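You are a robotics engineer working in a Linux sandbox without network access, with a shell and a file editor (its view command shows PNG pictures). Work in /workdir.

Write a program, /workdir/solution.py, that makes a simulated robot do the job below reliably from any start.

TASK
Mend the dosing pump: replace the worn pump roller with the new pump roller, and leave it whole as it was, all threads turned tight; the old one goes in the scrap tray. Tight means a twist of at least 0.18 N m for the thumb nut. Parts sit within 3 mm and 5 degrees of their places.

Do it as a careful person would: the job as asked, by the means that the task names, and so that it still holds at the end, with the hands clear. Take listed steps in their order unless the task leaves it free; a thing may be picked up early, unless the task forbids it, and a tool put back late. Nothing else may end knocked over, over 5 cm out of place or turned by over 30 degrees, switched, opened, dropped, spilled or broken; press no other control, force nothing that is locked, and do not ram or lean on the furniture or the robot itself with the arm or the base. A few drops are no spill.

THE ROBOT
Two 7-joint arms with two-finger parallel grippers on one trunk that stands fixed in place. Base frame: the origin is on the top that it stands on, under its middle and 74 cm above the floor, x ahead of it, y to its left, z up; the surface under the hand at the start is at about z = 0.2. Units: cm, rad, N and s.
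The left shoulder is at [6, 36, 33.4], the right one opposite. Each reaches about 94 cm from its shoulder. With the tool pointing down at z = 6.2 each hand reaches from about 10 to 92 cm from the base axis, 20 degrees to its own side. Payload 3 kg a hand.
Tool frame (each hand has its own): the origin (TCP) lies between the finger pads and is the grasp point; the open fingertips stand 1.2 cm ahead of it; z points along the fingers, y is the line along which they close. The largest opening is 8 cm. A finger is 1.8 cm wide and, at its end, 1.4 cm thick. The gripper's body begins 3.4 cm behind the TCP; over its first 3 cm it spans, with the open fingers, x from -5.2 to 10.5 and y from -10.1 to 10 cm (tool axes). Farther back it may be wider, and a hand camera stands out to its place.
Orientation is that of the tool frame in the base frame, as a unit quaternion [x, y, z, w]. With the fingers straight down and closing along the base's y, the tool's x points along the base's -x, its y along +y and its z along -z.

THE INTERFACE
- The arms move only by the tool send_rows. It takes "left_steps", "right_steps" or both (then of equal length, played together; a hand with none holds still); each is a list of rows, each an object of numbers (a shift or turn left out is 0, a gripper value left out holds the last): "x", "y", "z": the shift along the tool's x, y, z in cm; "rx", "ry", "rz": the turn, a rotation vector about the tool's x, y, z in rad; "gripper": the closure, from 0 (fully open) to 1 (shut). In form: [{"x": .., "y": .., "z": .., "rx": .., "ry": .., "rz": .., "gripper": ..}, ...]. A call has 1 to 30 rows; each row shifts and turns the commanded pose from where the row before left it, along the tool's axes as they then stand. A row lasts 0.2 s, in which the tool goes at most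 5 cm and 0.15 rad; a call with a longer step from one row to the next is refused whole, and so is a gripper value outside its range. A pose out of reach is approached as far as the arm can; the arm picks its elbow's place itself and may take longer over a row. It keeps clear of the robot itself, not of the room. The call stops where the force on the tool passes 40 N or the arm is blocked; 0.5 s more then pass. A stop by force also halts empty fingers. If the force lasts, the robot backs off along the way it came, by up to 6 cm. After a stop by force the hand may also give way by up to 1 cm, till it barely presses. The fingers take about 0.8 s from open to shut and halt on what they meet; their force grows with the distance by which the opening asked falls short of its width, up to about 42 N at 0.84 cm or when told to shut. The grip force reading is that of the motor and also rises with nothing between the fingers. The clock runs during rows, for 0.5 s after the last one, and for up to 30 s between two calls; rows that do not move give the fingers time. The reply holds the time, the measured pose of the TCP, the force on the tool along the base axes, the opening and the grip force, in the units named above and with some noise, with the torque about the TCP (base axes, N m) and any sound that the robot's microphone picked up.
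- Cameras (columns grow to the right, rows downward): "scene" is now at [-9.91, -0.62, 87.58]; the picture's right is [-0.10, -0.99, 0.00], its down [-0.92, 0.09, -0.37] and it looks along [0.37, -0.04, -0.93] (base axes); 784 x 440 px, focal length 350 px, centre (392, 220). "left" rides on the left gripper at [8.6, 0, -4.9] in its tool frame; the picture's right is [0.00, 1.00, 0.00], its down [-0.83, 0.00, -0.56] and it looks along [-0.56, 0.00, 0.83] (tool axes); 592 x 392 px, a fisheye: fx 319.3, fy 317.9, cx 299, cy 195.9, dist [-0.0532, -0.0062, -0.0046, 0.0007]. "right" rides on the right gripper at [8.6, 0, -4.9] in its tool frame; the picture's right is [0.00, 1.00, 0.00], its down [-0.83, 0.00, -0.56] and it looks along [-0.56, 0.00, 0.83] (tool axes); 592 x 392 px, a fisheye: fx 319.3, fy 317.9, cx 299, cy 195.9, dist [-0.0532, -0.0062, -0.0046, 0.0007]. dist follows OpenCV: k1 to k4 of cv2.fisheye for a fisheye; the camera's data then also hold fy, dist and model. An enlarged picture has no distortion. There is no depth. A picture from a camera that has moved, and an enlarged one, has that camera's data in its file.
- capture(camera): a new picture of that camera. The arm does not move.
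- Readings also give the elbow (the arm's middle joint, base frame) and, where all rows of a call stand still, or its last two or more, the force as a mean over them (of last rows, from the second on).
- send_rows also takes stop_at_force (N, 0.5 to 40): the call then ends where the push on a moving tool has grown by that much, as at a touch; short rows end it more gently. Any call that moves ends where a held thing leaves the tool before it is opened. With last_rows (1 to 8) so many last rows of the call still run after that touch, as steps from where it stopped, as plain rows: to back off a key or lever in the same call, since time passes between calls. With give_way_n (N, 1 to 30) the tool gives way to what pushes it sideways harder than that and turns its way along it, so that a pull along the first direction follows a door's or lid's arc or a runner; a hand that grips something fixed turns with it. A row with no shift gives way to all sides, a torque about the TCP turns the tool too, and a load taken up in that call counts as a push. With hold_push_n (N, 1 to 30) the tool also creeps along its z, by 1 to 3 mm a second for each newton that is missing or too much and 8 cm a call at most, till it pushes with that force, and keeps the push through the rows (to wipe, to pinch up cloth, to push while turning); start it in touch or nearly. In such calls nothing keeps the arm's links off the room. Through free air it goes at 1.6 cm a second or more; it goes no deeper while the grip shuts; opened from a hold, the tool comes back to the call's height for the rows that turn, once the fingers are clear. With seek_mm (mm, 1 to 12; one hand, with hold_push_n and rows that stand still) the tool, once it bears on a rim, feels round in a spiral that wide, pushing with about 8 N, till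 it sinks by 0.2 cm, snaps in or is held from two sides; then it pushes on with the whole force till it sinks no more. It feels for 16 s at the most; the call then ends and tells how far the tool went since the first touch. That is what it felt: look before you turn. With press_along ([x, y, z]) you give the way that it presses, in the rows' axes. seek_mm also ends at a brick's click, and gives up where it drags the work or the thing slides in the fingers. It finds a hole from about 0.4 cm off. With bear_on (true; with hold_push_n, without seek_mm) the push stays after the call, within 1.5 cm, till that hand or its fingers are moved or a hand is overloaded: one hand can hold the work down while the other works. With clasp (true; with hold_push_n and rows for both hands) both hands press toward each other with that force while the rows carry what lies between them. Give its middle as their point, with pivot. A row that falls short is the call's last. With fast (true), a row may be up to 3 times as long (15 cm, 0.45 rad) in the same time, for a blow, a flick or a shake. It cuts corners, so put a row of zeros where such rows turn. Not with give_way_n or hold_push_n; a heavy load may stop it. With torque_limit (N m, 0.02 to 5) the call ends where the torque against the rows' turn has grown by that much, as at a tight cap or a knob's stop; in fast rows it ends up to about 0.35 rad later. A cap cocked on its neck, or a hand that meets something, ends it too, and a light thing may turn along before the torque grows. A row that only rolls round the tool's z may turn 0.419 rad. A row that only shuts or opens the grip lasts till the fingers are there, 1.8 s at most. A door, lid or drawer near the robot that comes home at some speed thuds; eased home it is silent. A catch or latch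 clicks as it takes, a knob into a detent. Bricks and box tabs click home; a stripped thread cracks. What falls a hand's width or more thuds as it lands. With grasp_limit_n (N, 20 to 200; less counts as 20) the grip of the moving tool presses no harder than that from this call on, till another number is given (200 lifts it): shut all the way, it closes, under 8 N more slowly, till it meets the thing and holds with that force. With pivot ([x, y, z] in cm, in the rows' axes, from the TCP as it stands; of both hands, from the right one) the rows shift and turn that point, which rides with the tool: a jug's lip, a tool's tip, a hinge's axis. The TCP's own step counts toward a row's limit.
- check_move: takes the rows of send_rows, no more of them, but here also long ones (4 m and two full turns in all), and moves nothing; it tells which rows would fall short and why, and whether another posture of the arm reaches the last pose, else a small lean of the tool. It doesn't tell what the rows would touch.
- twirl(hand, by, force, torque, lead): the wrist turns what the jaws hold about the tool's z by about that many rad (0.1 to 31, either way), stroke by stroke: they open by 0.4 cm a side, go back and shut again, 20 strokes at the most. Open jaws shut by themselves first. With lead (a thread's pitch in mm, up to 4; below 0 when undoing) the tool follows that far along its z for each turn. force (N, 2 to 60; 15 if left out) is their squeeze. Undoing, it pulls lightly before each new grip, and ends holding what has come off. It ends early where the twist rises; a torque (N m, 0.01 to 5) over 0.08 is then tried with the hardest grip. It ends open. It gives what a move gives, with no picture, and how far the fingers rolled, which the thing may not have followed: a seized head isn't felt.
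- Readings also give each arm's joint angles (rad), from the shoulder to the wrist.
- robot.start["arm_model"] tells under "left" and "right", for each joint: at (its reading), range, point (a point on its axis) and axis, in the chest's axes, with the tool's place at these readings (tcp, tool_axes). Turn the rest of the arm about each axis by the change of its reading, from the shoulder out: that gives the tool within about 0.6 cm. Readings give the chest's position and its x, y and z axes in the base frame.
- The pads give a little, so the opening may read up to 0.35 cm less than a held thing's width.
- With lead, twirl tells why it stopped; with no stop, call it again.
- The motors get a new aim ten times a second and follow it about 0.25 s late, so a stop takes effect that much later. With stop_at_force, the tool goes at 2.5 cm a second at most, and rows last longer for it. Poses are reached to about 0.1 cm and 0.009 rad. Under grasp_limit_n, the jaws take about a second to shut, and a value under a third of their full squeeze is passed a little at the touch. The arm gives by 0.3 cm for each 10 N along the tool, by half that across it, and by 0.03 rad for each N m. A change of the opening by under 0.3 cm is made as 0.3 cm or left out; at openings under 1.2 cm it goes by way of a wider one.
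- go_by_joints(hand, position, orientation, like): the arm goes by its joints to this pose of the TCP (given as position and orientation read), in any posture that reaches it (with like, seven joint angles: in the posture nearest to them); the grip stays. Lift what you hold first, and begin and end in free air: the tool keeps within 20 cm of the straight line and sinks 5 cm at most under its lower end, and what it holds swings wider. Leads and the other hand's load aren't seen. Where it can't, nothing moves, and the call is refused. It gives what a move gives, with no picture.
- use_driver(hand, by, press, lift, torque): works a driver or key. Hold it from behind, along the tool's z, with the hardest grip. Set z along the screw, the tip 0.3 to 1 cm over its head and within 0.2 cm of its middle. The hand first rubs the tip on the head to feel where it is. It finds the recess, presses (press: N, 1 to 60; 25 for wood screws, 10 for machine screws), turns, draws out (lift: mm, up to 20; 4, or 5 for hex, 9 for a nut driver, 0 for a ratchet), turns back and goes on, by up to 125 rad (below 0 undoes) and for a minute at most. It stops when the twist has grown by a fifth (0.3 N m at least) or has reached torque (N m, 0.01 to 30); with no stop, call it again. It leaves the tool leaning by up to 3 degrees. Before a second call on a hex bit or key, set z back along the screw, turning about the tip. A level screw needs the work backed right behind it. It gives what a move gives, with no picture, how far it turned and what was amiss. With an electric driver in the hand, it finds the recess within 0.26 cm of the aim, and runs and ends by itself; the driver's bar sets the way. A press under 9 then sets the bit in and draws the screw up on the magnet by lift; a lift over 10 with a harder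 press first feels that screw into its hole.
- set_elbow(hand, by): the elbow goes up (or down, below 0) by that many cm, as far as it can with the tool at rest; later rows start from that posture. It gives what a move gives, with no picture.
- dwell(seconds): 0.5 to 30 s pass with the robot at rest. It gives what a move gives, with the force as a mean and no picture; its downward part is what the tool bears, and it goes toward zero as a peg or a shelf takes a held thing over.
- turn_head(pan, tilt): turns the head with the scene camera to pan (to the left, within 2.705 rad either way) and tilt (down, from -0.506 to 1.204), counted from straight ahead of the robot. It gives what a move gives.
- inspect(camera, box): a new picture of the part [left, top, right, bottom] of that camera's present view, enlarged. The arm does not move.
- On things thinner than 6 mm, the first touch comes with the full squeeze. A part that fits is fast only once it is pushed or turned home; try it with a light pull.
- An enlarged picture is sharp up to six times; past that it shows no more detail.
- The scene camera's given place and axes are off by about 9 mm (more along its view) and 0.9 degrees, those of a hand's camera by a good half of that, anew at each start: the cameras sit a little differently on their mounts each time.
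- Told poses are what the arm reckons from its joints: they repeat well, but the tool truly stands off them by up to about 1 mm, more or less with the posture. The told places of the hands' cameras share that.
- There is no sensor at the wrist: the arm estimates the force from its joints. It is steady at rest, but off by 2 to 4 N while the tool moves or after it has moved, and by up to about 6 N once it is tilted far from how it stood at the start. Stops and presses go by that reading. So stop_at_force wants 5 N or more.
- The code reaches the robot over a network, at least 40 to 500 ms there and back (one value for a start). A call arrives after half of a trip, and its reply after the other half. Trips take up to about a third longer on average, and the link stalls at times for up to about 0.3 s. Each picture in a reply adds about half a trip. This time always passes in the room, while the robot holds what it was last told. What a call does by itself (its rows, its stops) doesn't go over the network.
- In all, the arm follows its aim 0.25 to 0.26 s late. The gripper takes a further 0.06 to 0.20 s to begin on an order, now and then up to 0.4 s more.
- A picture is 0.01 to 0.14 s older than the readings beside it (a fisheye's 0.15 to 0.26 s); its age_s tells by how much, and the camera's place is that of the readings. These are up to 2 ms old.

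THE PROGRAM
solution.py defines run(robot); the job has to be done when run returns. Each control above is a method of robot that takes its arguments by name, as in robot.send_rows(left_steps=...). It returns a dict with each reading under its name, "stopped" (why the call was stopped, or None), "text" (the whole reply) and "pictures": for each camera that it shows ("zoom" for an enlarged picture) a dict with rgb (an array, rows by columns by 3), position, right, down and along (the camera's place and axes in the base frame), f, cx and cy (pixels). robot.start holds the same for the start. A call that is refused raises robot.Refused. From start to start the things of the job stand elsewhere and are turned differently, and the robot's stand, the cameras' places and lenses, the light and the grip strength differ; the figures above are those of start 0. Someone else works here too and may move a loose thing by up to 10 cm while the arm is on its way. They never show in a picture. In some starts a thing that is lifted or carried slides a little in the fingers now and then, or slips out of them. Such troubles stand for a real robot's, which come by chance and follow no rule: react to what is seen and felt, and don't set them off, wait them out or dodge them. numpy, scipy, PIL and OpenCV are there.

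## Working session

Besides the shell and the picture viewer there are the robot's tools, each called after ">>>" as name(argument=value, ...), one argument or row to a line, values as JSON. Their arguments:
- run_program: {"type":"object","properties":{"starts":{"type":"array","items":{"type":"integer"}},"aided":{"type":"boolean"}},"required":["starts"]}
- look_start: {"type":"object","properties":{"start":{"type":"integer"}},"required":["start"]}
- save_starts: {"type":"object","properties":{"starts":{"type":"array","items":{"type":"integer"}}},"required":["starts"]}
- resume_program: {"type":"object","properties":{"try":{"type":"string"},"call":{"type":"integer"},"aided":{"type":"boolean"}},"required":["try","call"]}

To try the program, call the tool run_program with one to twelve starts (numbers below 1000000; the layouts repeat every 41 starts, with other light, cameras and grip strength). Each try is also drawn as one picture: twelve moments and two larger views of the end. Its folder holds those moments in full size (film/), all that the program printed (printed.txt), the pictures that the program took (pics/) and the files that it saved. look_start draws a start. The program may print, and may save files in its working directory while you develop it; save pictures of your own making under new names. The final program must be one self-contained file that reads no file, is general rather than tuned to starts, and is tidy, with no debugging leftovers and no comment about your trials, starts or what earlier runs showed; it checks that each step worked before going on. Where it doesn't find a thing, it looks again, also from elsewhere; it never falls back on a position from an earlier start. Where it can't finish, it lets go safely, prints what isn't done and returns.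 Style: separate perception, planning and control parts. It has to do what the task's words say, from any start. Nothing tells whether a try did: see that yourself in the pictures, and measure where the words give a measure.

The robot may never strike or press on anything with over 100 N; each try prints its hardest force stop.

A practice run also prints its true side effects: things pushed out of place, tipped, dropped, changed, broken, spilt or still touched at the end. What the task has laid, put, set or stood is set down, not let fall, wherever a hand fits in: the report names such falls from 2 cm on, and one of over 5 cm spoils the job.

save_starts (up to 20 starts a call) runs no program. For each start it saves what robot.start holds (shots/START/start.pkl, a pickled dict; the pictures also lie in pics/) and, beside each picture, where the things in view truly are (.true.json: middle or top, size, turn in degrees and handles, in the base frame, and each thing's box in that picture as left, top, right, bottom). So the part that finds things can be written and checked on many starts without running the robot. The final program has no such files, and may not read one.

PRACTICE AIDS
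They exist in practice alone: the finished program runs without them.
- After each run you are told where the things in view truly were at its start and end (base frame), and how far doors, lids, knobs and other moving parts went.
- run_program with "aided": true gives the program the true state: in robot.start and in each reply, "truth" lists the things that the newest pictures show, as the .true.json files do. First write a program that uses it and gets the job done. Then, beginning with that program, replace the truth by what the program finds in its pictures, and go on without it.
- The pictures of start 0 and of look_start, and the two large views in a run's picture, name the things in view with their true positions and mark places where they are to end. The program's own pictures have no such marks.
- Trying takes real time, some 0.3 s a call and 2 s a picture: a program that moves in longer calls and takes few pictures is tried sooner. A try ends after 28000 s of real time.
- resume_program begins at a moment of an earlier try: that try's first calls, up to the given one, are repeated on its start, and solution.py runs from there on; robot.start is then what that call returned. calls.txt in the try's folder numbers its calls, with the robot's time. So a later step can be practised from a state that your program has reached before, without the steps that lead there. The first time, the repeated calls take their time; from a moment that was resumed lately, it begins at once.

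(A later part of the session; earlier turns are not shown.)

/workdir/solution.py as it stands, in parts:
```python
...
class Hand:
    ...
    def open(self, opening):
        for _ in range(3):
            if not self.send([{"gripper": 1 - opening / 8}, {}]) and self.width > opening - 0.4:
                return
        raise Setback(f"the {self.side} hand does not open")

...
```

```bash
cd /workdir && sed -n 1554,1862p solution.py
```

```text
class Aside:
    """A goal for a thing: any free place on the bench."""

    def __init__(self, scout, lying=False):
        self.scout, self.scene, self.mover, self.lying = scout, scout.scene, scout.mover, lying

    def prepare(self):
        self.scout.keep_track()

    def suits(self, held):
        return True

    def places(self, thing):
        """The places from which the hand that works on the pump can take the thing further."""
        main, other = self.mover.hands
        obstacles = self.scene.obstacles(other.arm.trunk + [0, 0, 0, 3], thing)
        planner = replace(self.mover.planner(main), obstacles=obstacles)
        onward, balls = onward_grips(thing.shape, self.lying), hand_balls(thing.shape.width + FINGER_ROOM)
        frames = Places([], [])
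        for point, cost in islice(self.scene.free_spots(thing, obstacles, [main.arm, other.arm]), 16):
            for frame in make_pose(point) @ (SPINS[::2] if self.lying else SPINS[:1]):
                stance = planner.stance(frame @ onward, balls, HOVER, 0.1, choice=1)
                if stance:
                    frames.poses.append(frame)
                    frames.costs.append(cost + stance.cost / 2)
        return obstacles.roomy(thing.shape, spread_over(frames, attitudes(thing.shape, self.lying)))

    def put(self, hand, pose):
        """Lowers the load until the ground bears it, and lets go."""
        tool = pose @ inv(hand.held)
        if hand.follow([raised(tool, 1.5)], pace=0.5, stop_at_force=2 * TOUCH):
            self.scene.give_up_spot(place_of(pose))
            raise Setback(f"something is in the way of the {hand.load.name} as it is lowered")
        if not hand.follow([raised(tool, -1.5)], pace=0.1, stop_at_force=TOUCH):
            raise Setback(f"nothing bears the {hand.load.name}")
        hand.release()

    def reached(self, thing):
        return thing.shape.middle_at(thing.pose)[2] < 3 and not self.scene.in_tray(thing)


class IntoTray(Aside):
    """A goal for a thing: the floor of the scrap tray."""

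    def prepare(self):
        self.scout.locate(self.scene.tray)

    def places(self, thing):
        offsets = grid(1.5, 1.5).reshape(-1, 3)
        frames = Places([self.scene.tray.pose @ make_pose(offset + TRAY_FLOOR * UP) for offset in offsets],
                        norm(offsets, axis=1))
        lying = spread_over(Places(SPINS[::2], np.ones(12)), attitudes(thing.shape, lying=True))
        return spread_over(frames, Places(*map(np.concatenate, zip(attitudes(thing.shape), lying))))

    def reached(self, thing):
        if self.scene.in_tray(thing):
            self.scout.locate(self.scene.tray)
        return self.scene.in_tray(thing)


class OntoSeat:
    """A goal for a thing: a seat on the pump, with pins or studs `depth` cm long that go into the thing."""

    def __init__(self, scout, seat, depth):
        self.scout, self.seat, self.depth = scout, seat, depth

    def prepare(self):
        pass

    def suits(self, held):
        return lean_of(held @ FINGERS_DOWN) < 0.3

    def places(self, thing):
        poses = self.seat @ symmetries(thing.shape)[:len(SPINS)]
        return Places(poses, np.zeros(len(poses)))

    def slide_on(self, hand, pose, enough):
        """Slides the load down until it is no more than `enough` cm over its seat, feeling for the hole if need be."""
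        def gap():
            return place_of(hand.pose @ hand.held - pose)[2]

        hand.align(shift(z=self.depth + 0.5) @ pose @ inv(hand.held))
        self.scout.check_load(hand)
        if not self.suits(hand.held):
            raise Setback(f"the {hand.load.name} has shifted in the jaws")
        hand.align(shift(z=self.depth + 0.25) @ pose @ inv(hand.held))
        hand.follow([shift(z=-0.4) @ pose @ inv(hand.held)], pace=0.1, stop_at_force=TOUCH)
        if gap() > enough:
            hand.send([{}] * 5, hold_push_n=15, seek_mm=3, press_along=(-hand.pose[2, :3]).tolist())
        if gap() > enough:
            raise Setback(f"the {hand.load.name} does not go onto its seat")

    def put(self, hand, pose):
        self.slide_on(hand, pose, 0.25)
        hand.release()

    def reached(self, thing):
        error = inv(self.seat) @ thing.pose
        return (norm(place_of(error)) < 0.25 and lean_of(error) < 0.07
                and (thing.shape is not COVER or abs(error[0, 1]) < 0.05))


class OntoStud(OntoSeat):
    """A goal for a nut: screwed down tight on a stud."""

    def __init__(self, scout, seat):
        super().__init__(scout, seat, BENCH + STUD_TOP - seat[2, 3])
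        self.tight = False

    def suits(self, held):
        return lean_of(held @ FINGERS_DOWN) < 0.07 and norm(place_of(held)[:2]) < 0.2

    def put(self, hand, pose):
        self.slide_on(hand, pose, self.depth - LEAD_IN)
        travel = place_of(hand.pose @ hand.held - pose)[2]
        hand.let_go()
        try:
            self.tight = "torque asked" in hand.twirl(1, travel, torque=TIGHTENING)
        finally:
            hand.open(NUT.width + FINGER_ROOM)

    def reached(self, thing):
        return self.tight and super().reached(thing)


class Fitter:
    """Moves things to their goals, and checks each time that they are there."""

    def __init__(self, scout):
        self.scout, self.scene, self.mover = scout, scout.scene, scout.mover

    def halfway(self, thing):
        """The goals for a thing that has to be gripped anew, best first."""
        return [Aside(self.scout)] + [Aside(self.scout, lying=True)] * (thing.shape is not COVER)

    def bring(self, thing, goal):
        for attempt in range(ATTEMPTS):
            try:
                hand = next((hand for hand in self.mover.hands if hand.load is thing), None)
                if hand:
                    self.put(hand, self.halfway(hand.load))
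                    continue
                self.scout.locate(thing)
                if goal.reached(thing):
                    return
                self.put(*self.pick(thing, goal, either_hand=attempt > 2))
            except (Setback, Slip) as setback:
                print(f"Trying again, as {setback}.")
        raise Setback(f"the {thing.name} could not be brought to its place")

    def plan_pick(self, hand, thing, goal):
        """A stance to take the thing with a grip that also lets it be put at the goal, and the grip's width."""
        planner, places = self.mover.planner(hand, thing), goal.places(thing)
        choice = grips(thing.shape)[:1] if self.scene.screwed_on(thing) else grips(thing.shape)
        lift = lift_to_mat(thing)
        for sway, (grip, width) in product(sways(thing), choice):
            if goal.suits(inv(grip)):
                balls = hand_balls(width + FINGER_ROOM)
                stance = planner.stance(lift @ thing.pose @ symmetries(thing.shape) @ grip @ sway, balls, HOVER)
                if stance and planner.stance(places.poses @ grip, balls, HOVER, costs=places.costs):
                    return stance._replace(pose=inv(lift) @ stance.pose), grip, width
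        return None

    def pick(self, thing, goal, either_hand):
        """Takes the thing up. Returns the hand, and the goals that are open to it, best first.

        Unless `either_hand` may take it to the goal, the second hand only passes it on to the first.
        """
        goals, hands = [goal, *self.halfway(thing)], self.mover.hands
        direct = product(hands if either_hand else hands[:1], [0])
        for hand, first in [*direct, *product(hands, range(1, len(goals)))]:
            self.mover.clear_the_way(self.mover.other(hand), place_of(thing.pose))
            plan = self.plan_pick(hand, thing, goals[first])
            if plan and hand is hands[1] and self.scout.examine(hand, thing, thing.pose):
                plan = self.plan_pick(hand, thing, goals[first])
            if plan:
                if first:
                    self.scene.give_up_spot(place_of(thing.pose))
                self.take(hand, thing, *plan)
                return hand, goals[first:]
        raise Setback(f"no hand can get at the {thing.name}")

    def take(self, hand, thing, stance, grip, width):
        hand.open(width + FINGER_ROOM)
        self.mover.travel(hand, stance.posture)
        tool = make_pose(self.scout.confirm(hand, thing)) @ stance.pose
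        try:
            hand.align(raised(tool, 1.5))
            hand.align(tool)
            if self.scene.screwed_on(thing):
                if "come off" not in hand.twirl(-1, STUD_TOP - STUDS[0][2, 3]):
                    raise Setback(f"the {thing.name} does not come off")
                tool = hand.pose
            hand.close()
            if not thing.shape.width - 0.45 < hand.width < width + 0.25:
                raise Setback(f"the jaws have missed the {thing.name}")
        except Setback:
            hand.open(width + FINGER_ROOM)
            hand.rise_to(stance.pose[2, 3] + HOVER)
            raise
        hand.carry(thing, tool @ inv(grip))
        self.scout.check_load(hand)
        hand.rise_to(stance.pose[2, 3] + HOVER)
        self.scout.check_load(hand)

    def put(self, hand, goals):
        """Puts the load at the first of the goals that can be reached as it is held, and returns that goal."""
        thing = hand.load
        for goal in (goal for goal in goals if goal.suits(hand.held)):
            goal.prepare()
            places, balls = goal.places(thing), hand_balls(hand.width + FINGER_ROOM)
            stance = self.mover.planner(hand).stance(places.poses @ inv(hand.held), balls, HOVER, -0.2, places.costs)
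            if stance:
                pose = stance.pose @ hand.held
                self.mover.travel(hand, stance.posture)
                self.scout.check_load(hand)
                try:
                    goal.put(hand, pose)
                finally:
                    hand.rise_to(stance.pose[2, 3] + HOVER)
                return goal
        raise Setback(f"there is no way to put the {thing.name} down")

    def let_go(self):
        """Puts down whatever is still held, as gently as can be."""
        for hand in self.mover.hands:
            with suppress(Setback, Slip):
                if hand.load:
                    self.put(hand, self.halfway(hand.load))
            with suppress(Setback, Slip):
                if hand.load:
                    hand.follow([shift(z=-hand.pose[2, 3]) @ hand.pose], pace=0.3, stop_at_force=TOUCH)
                    hand.release()


class Repair:
    """The job, step by step."""

    def __init__(self, robot):
        self.scene = Scene()
        self.mover = Mover(robot, self.scene)
        self.scout = Scout(robot, self.scene, self.mover)
        self.fitter = Fitter(self.scout)
        self.pin = None                        # the seat of the roller that is changed

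    def look_round(self):
        persist(self.scout.find_pump)
        self.scout.glance_round()
        persist(self.scout.survey_pump)
        persist(self.scout.locate, self.scene.tray)
        persist(self.scout.locate, self.scene.new_roller)

    def take_off_the_nuts(self):
        for nut in self.scene.nuts:
            self.fitter.bring(nut, Aside(self.scout))

    def take_off_the_cover(self):
        self.fitter.bring(self.scene.cover, Aside(self.scout))

    def scrap_the_worn_roller(self):
        self.pin = persist(self.scout.find_worn_roller)
        self.fitter.bring(self.scene.worn_roller, IntoTray(self.scout))

    def fit_the_new_roller(self):
        self.fitter.bring(self.scene.new_roller, OntoSeat(self.scout, self.pin, NEW_ROLLER.height))

    def put_the_cover_back(self):
        seat = self.scene.pump.pose @ COVER_SEAT
        self.fitter.bring(self.scene.cover, OntoSeat(self.scout, seat, STUD_TOP - COVER_SEAT[2, 3]))

    def screw_the_nuts_tight(self):
        for nut, stud in zip(self.scene.nuts, STUDS):
            self.fitter.bring(nut, OntoStud(self.scout, self.scene.pump.pose @ stud))

    def check_the_scrap_tray(self):
        self.fitter.bring(self.scene.worn_roller, IntoTray(self.scout))

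    def carry_out(self):
        steps = [self.look_round, self.take_off_the_nuts, self.take_off_the_cover, self.scrap_the_worn_roller,
                 self.fit_the_new_roller, self.put_the_cover_back, self.screw_the_nuts_tight, self.check_the_scrap_tray]
        try:
            while steps:
                steps[0]()
                print(f"Done: {title(steps.pop(0))}.")
        except Exception as trouble:           # whatever it is, the hands still have to let go and get clear
            print(f"Giving up, as {trouble}.")
            print(f"Not done: {', '.join(map(title, steps))}.")
        self.fitter.let_go()
        for hand in self.mover.hands:
            with suppress(Setback, Slip):
                self.mover.withdraw(hand)


def title(step):
    return step.__name__.replace("_", " ")


def persist(step, *arguments):
    """Runs a step, and again if it meets a setback."""
    for _ in range(4):
        try:
            return step(*arguments)
        except Setback as setback:
            print(f"Trying again, as {setback}.")
    return step(*arguments)


def run(robot):
    Repair(robot).carry_out()
```

```bash
cd /workdir && for s in 125 130 135 137 139 142 144 147 151 153; do cmp solution.py runs/025_start$s/solution.py; done; python3 - <<'E'
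from PIL import Image, ImageDraw
import glob
ims=[]
for s in (125,130,135,137,139,142,144,147,151,153):
    r=f'025_start{s}'
    fs=sorted((f for f in glob.glob(f'runs/{r}/pics/*.png') if 'left' in f or 'right' in f),key=lambda f:int(f.split('/')[-1].split('_')[0]))
    for f in (fs[-6],fs[-3]):
        m=Image.open(f).convert('RGB').resize((474,314)); ImageDraw.Draw(m).text((60,5),r,fill=(255,0,255)); ims.append(m)
o=Image.new('RGB',(474*4,314*5))
for i,m in enumerate(ims): o.paste(m,((i%4)*474,(i//4)*314))
o.save('dev/end025.png')
E
head -12 runs/025_start136/printed.txt; grep -n "TIGHTENING" solution.py
```

```text
Done: look round.
Trying again, as the second thumb nut has slipped out of the fingers.
Trying again, as the second thumb nut is not to be found.
Done: take off the nuts.
Done: take off the cover.
Done: scrap the worn roller.
Done: fit the new roller.
Done: put the cover back.
Trying again, as no hand can get at the second thumb nut.
Trying again, as the right arm was stopped: it finds no way.
Trying again, as the second thumb nut is not to be found.
Trying again, as the second thumb nut is not to be found.
1070:TIGHTENING = 0.3                               # N m, safely over the 0.18 N m that count as tight
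1671:            self.tight = "torque asked" in hand.twirl(1, travel, torque=TIGHTENING)
```

View /workdir/dev/end025.png

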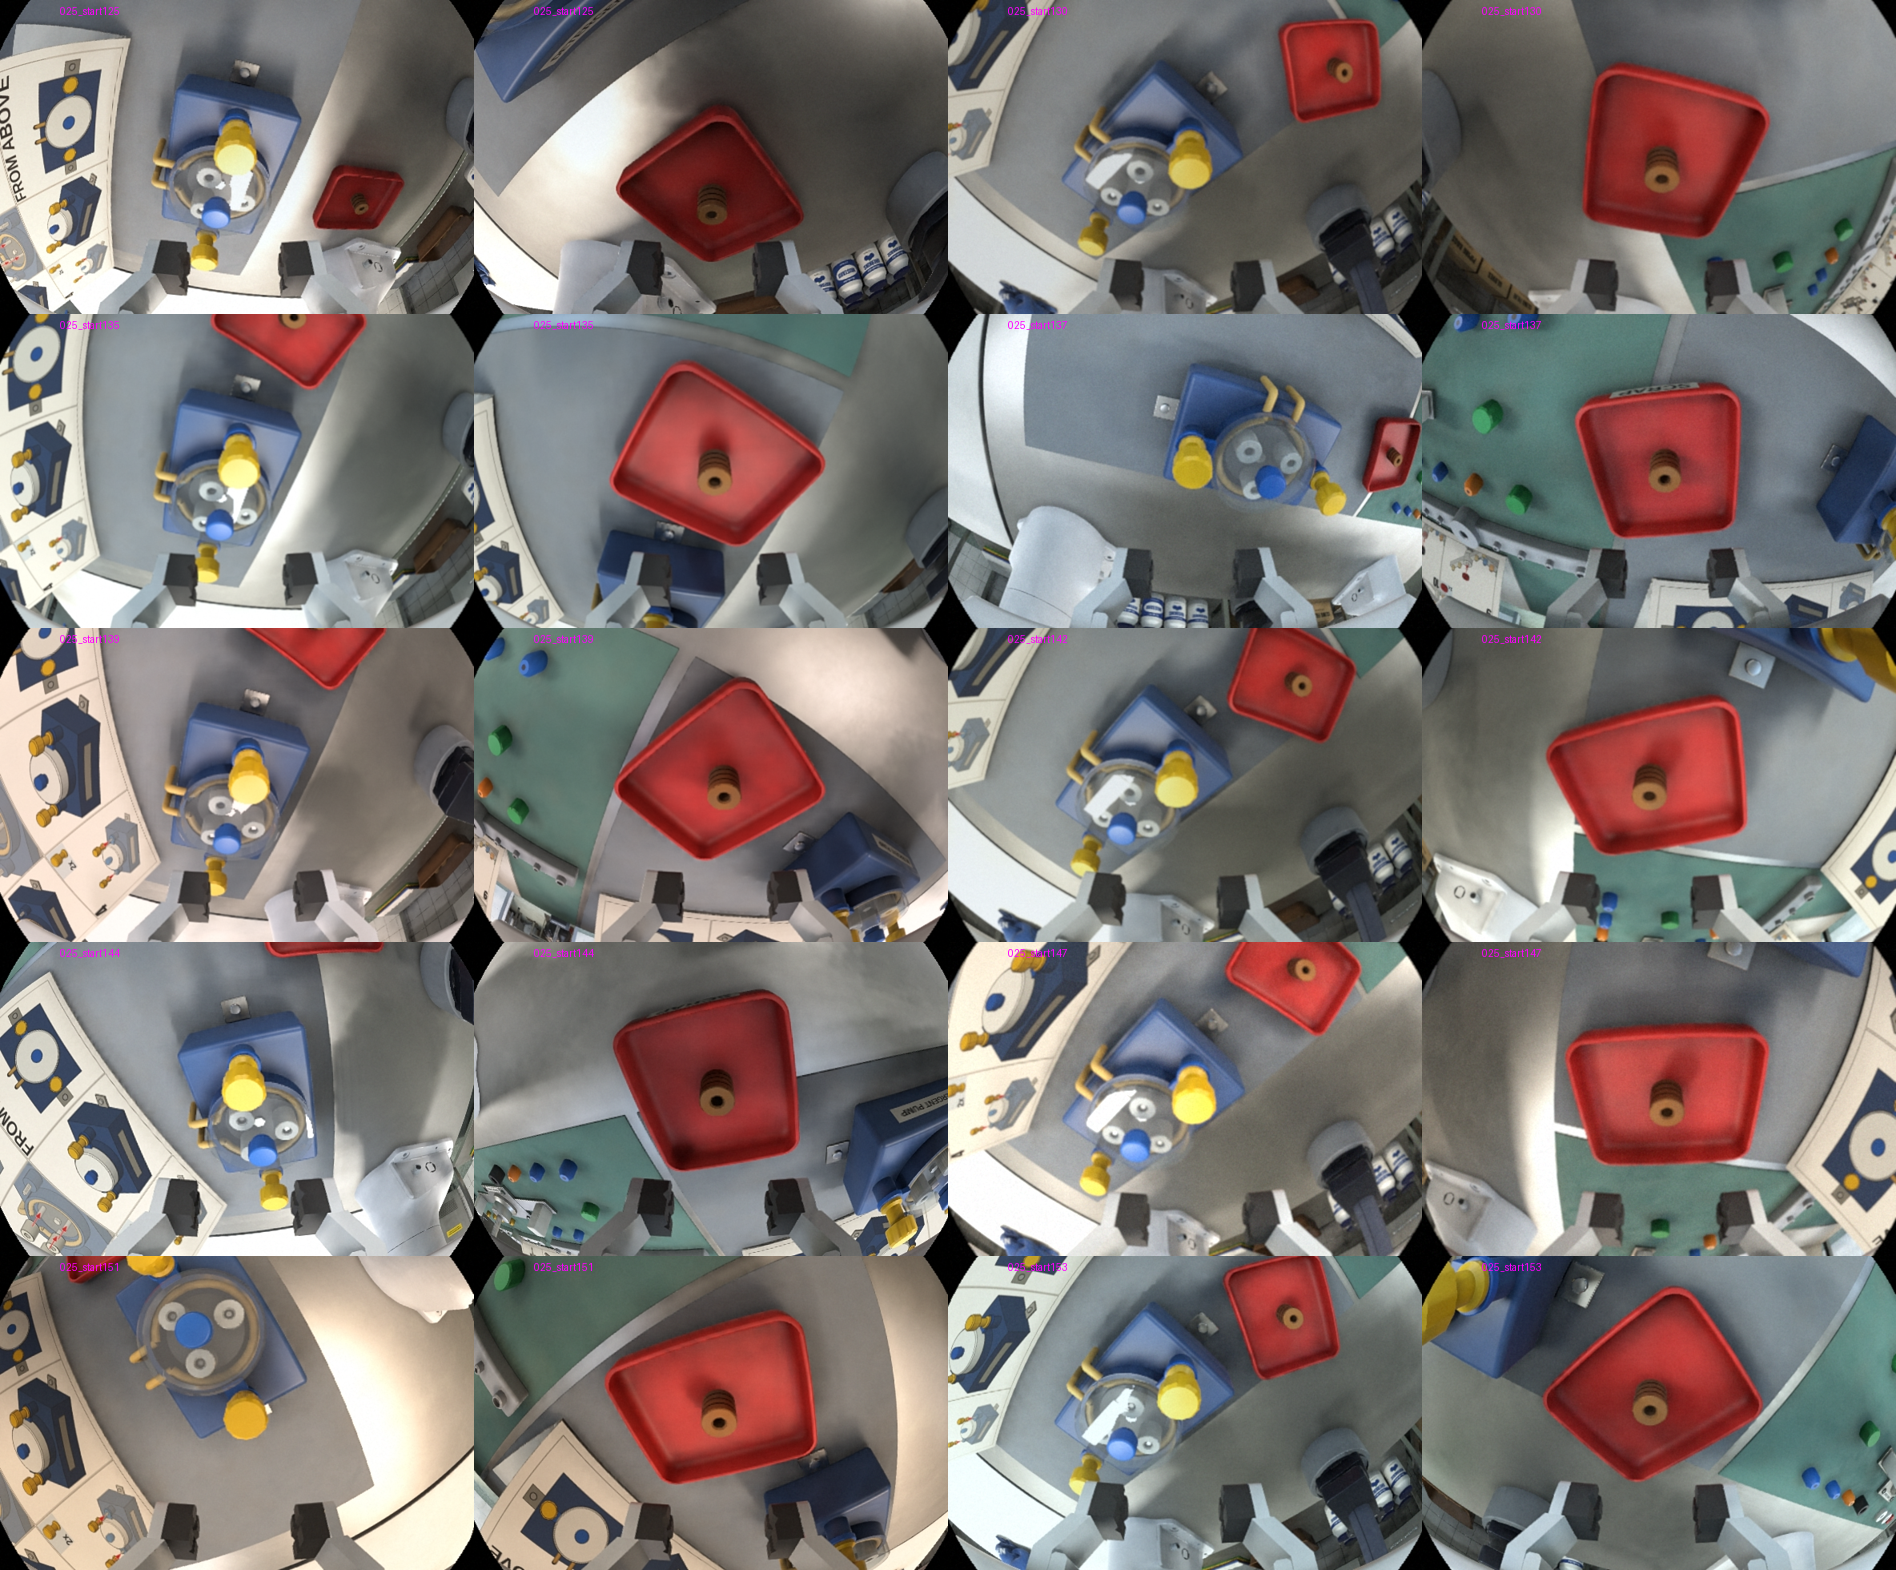

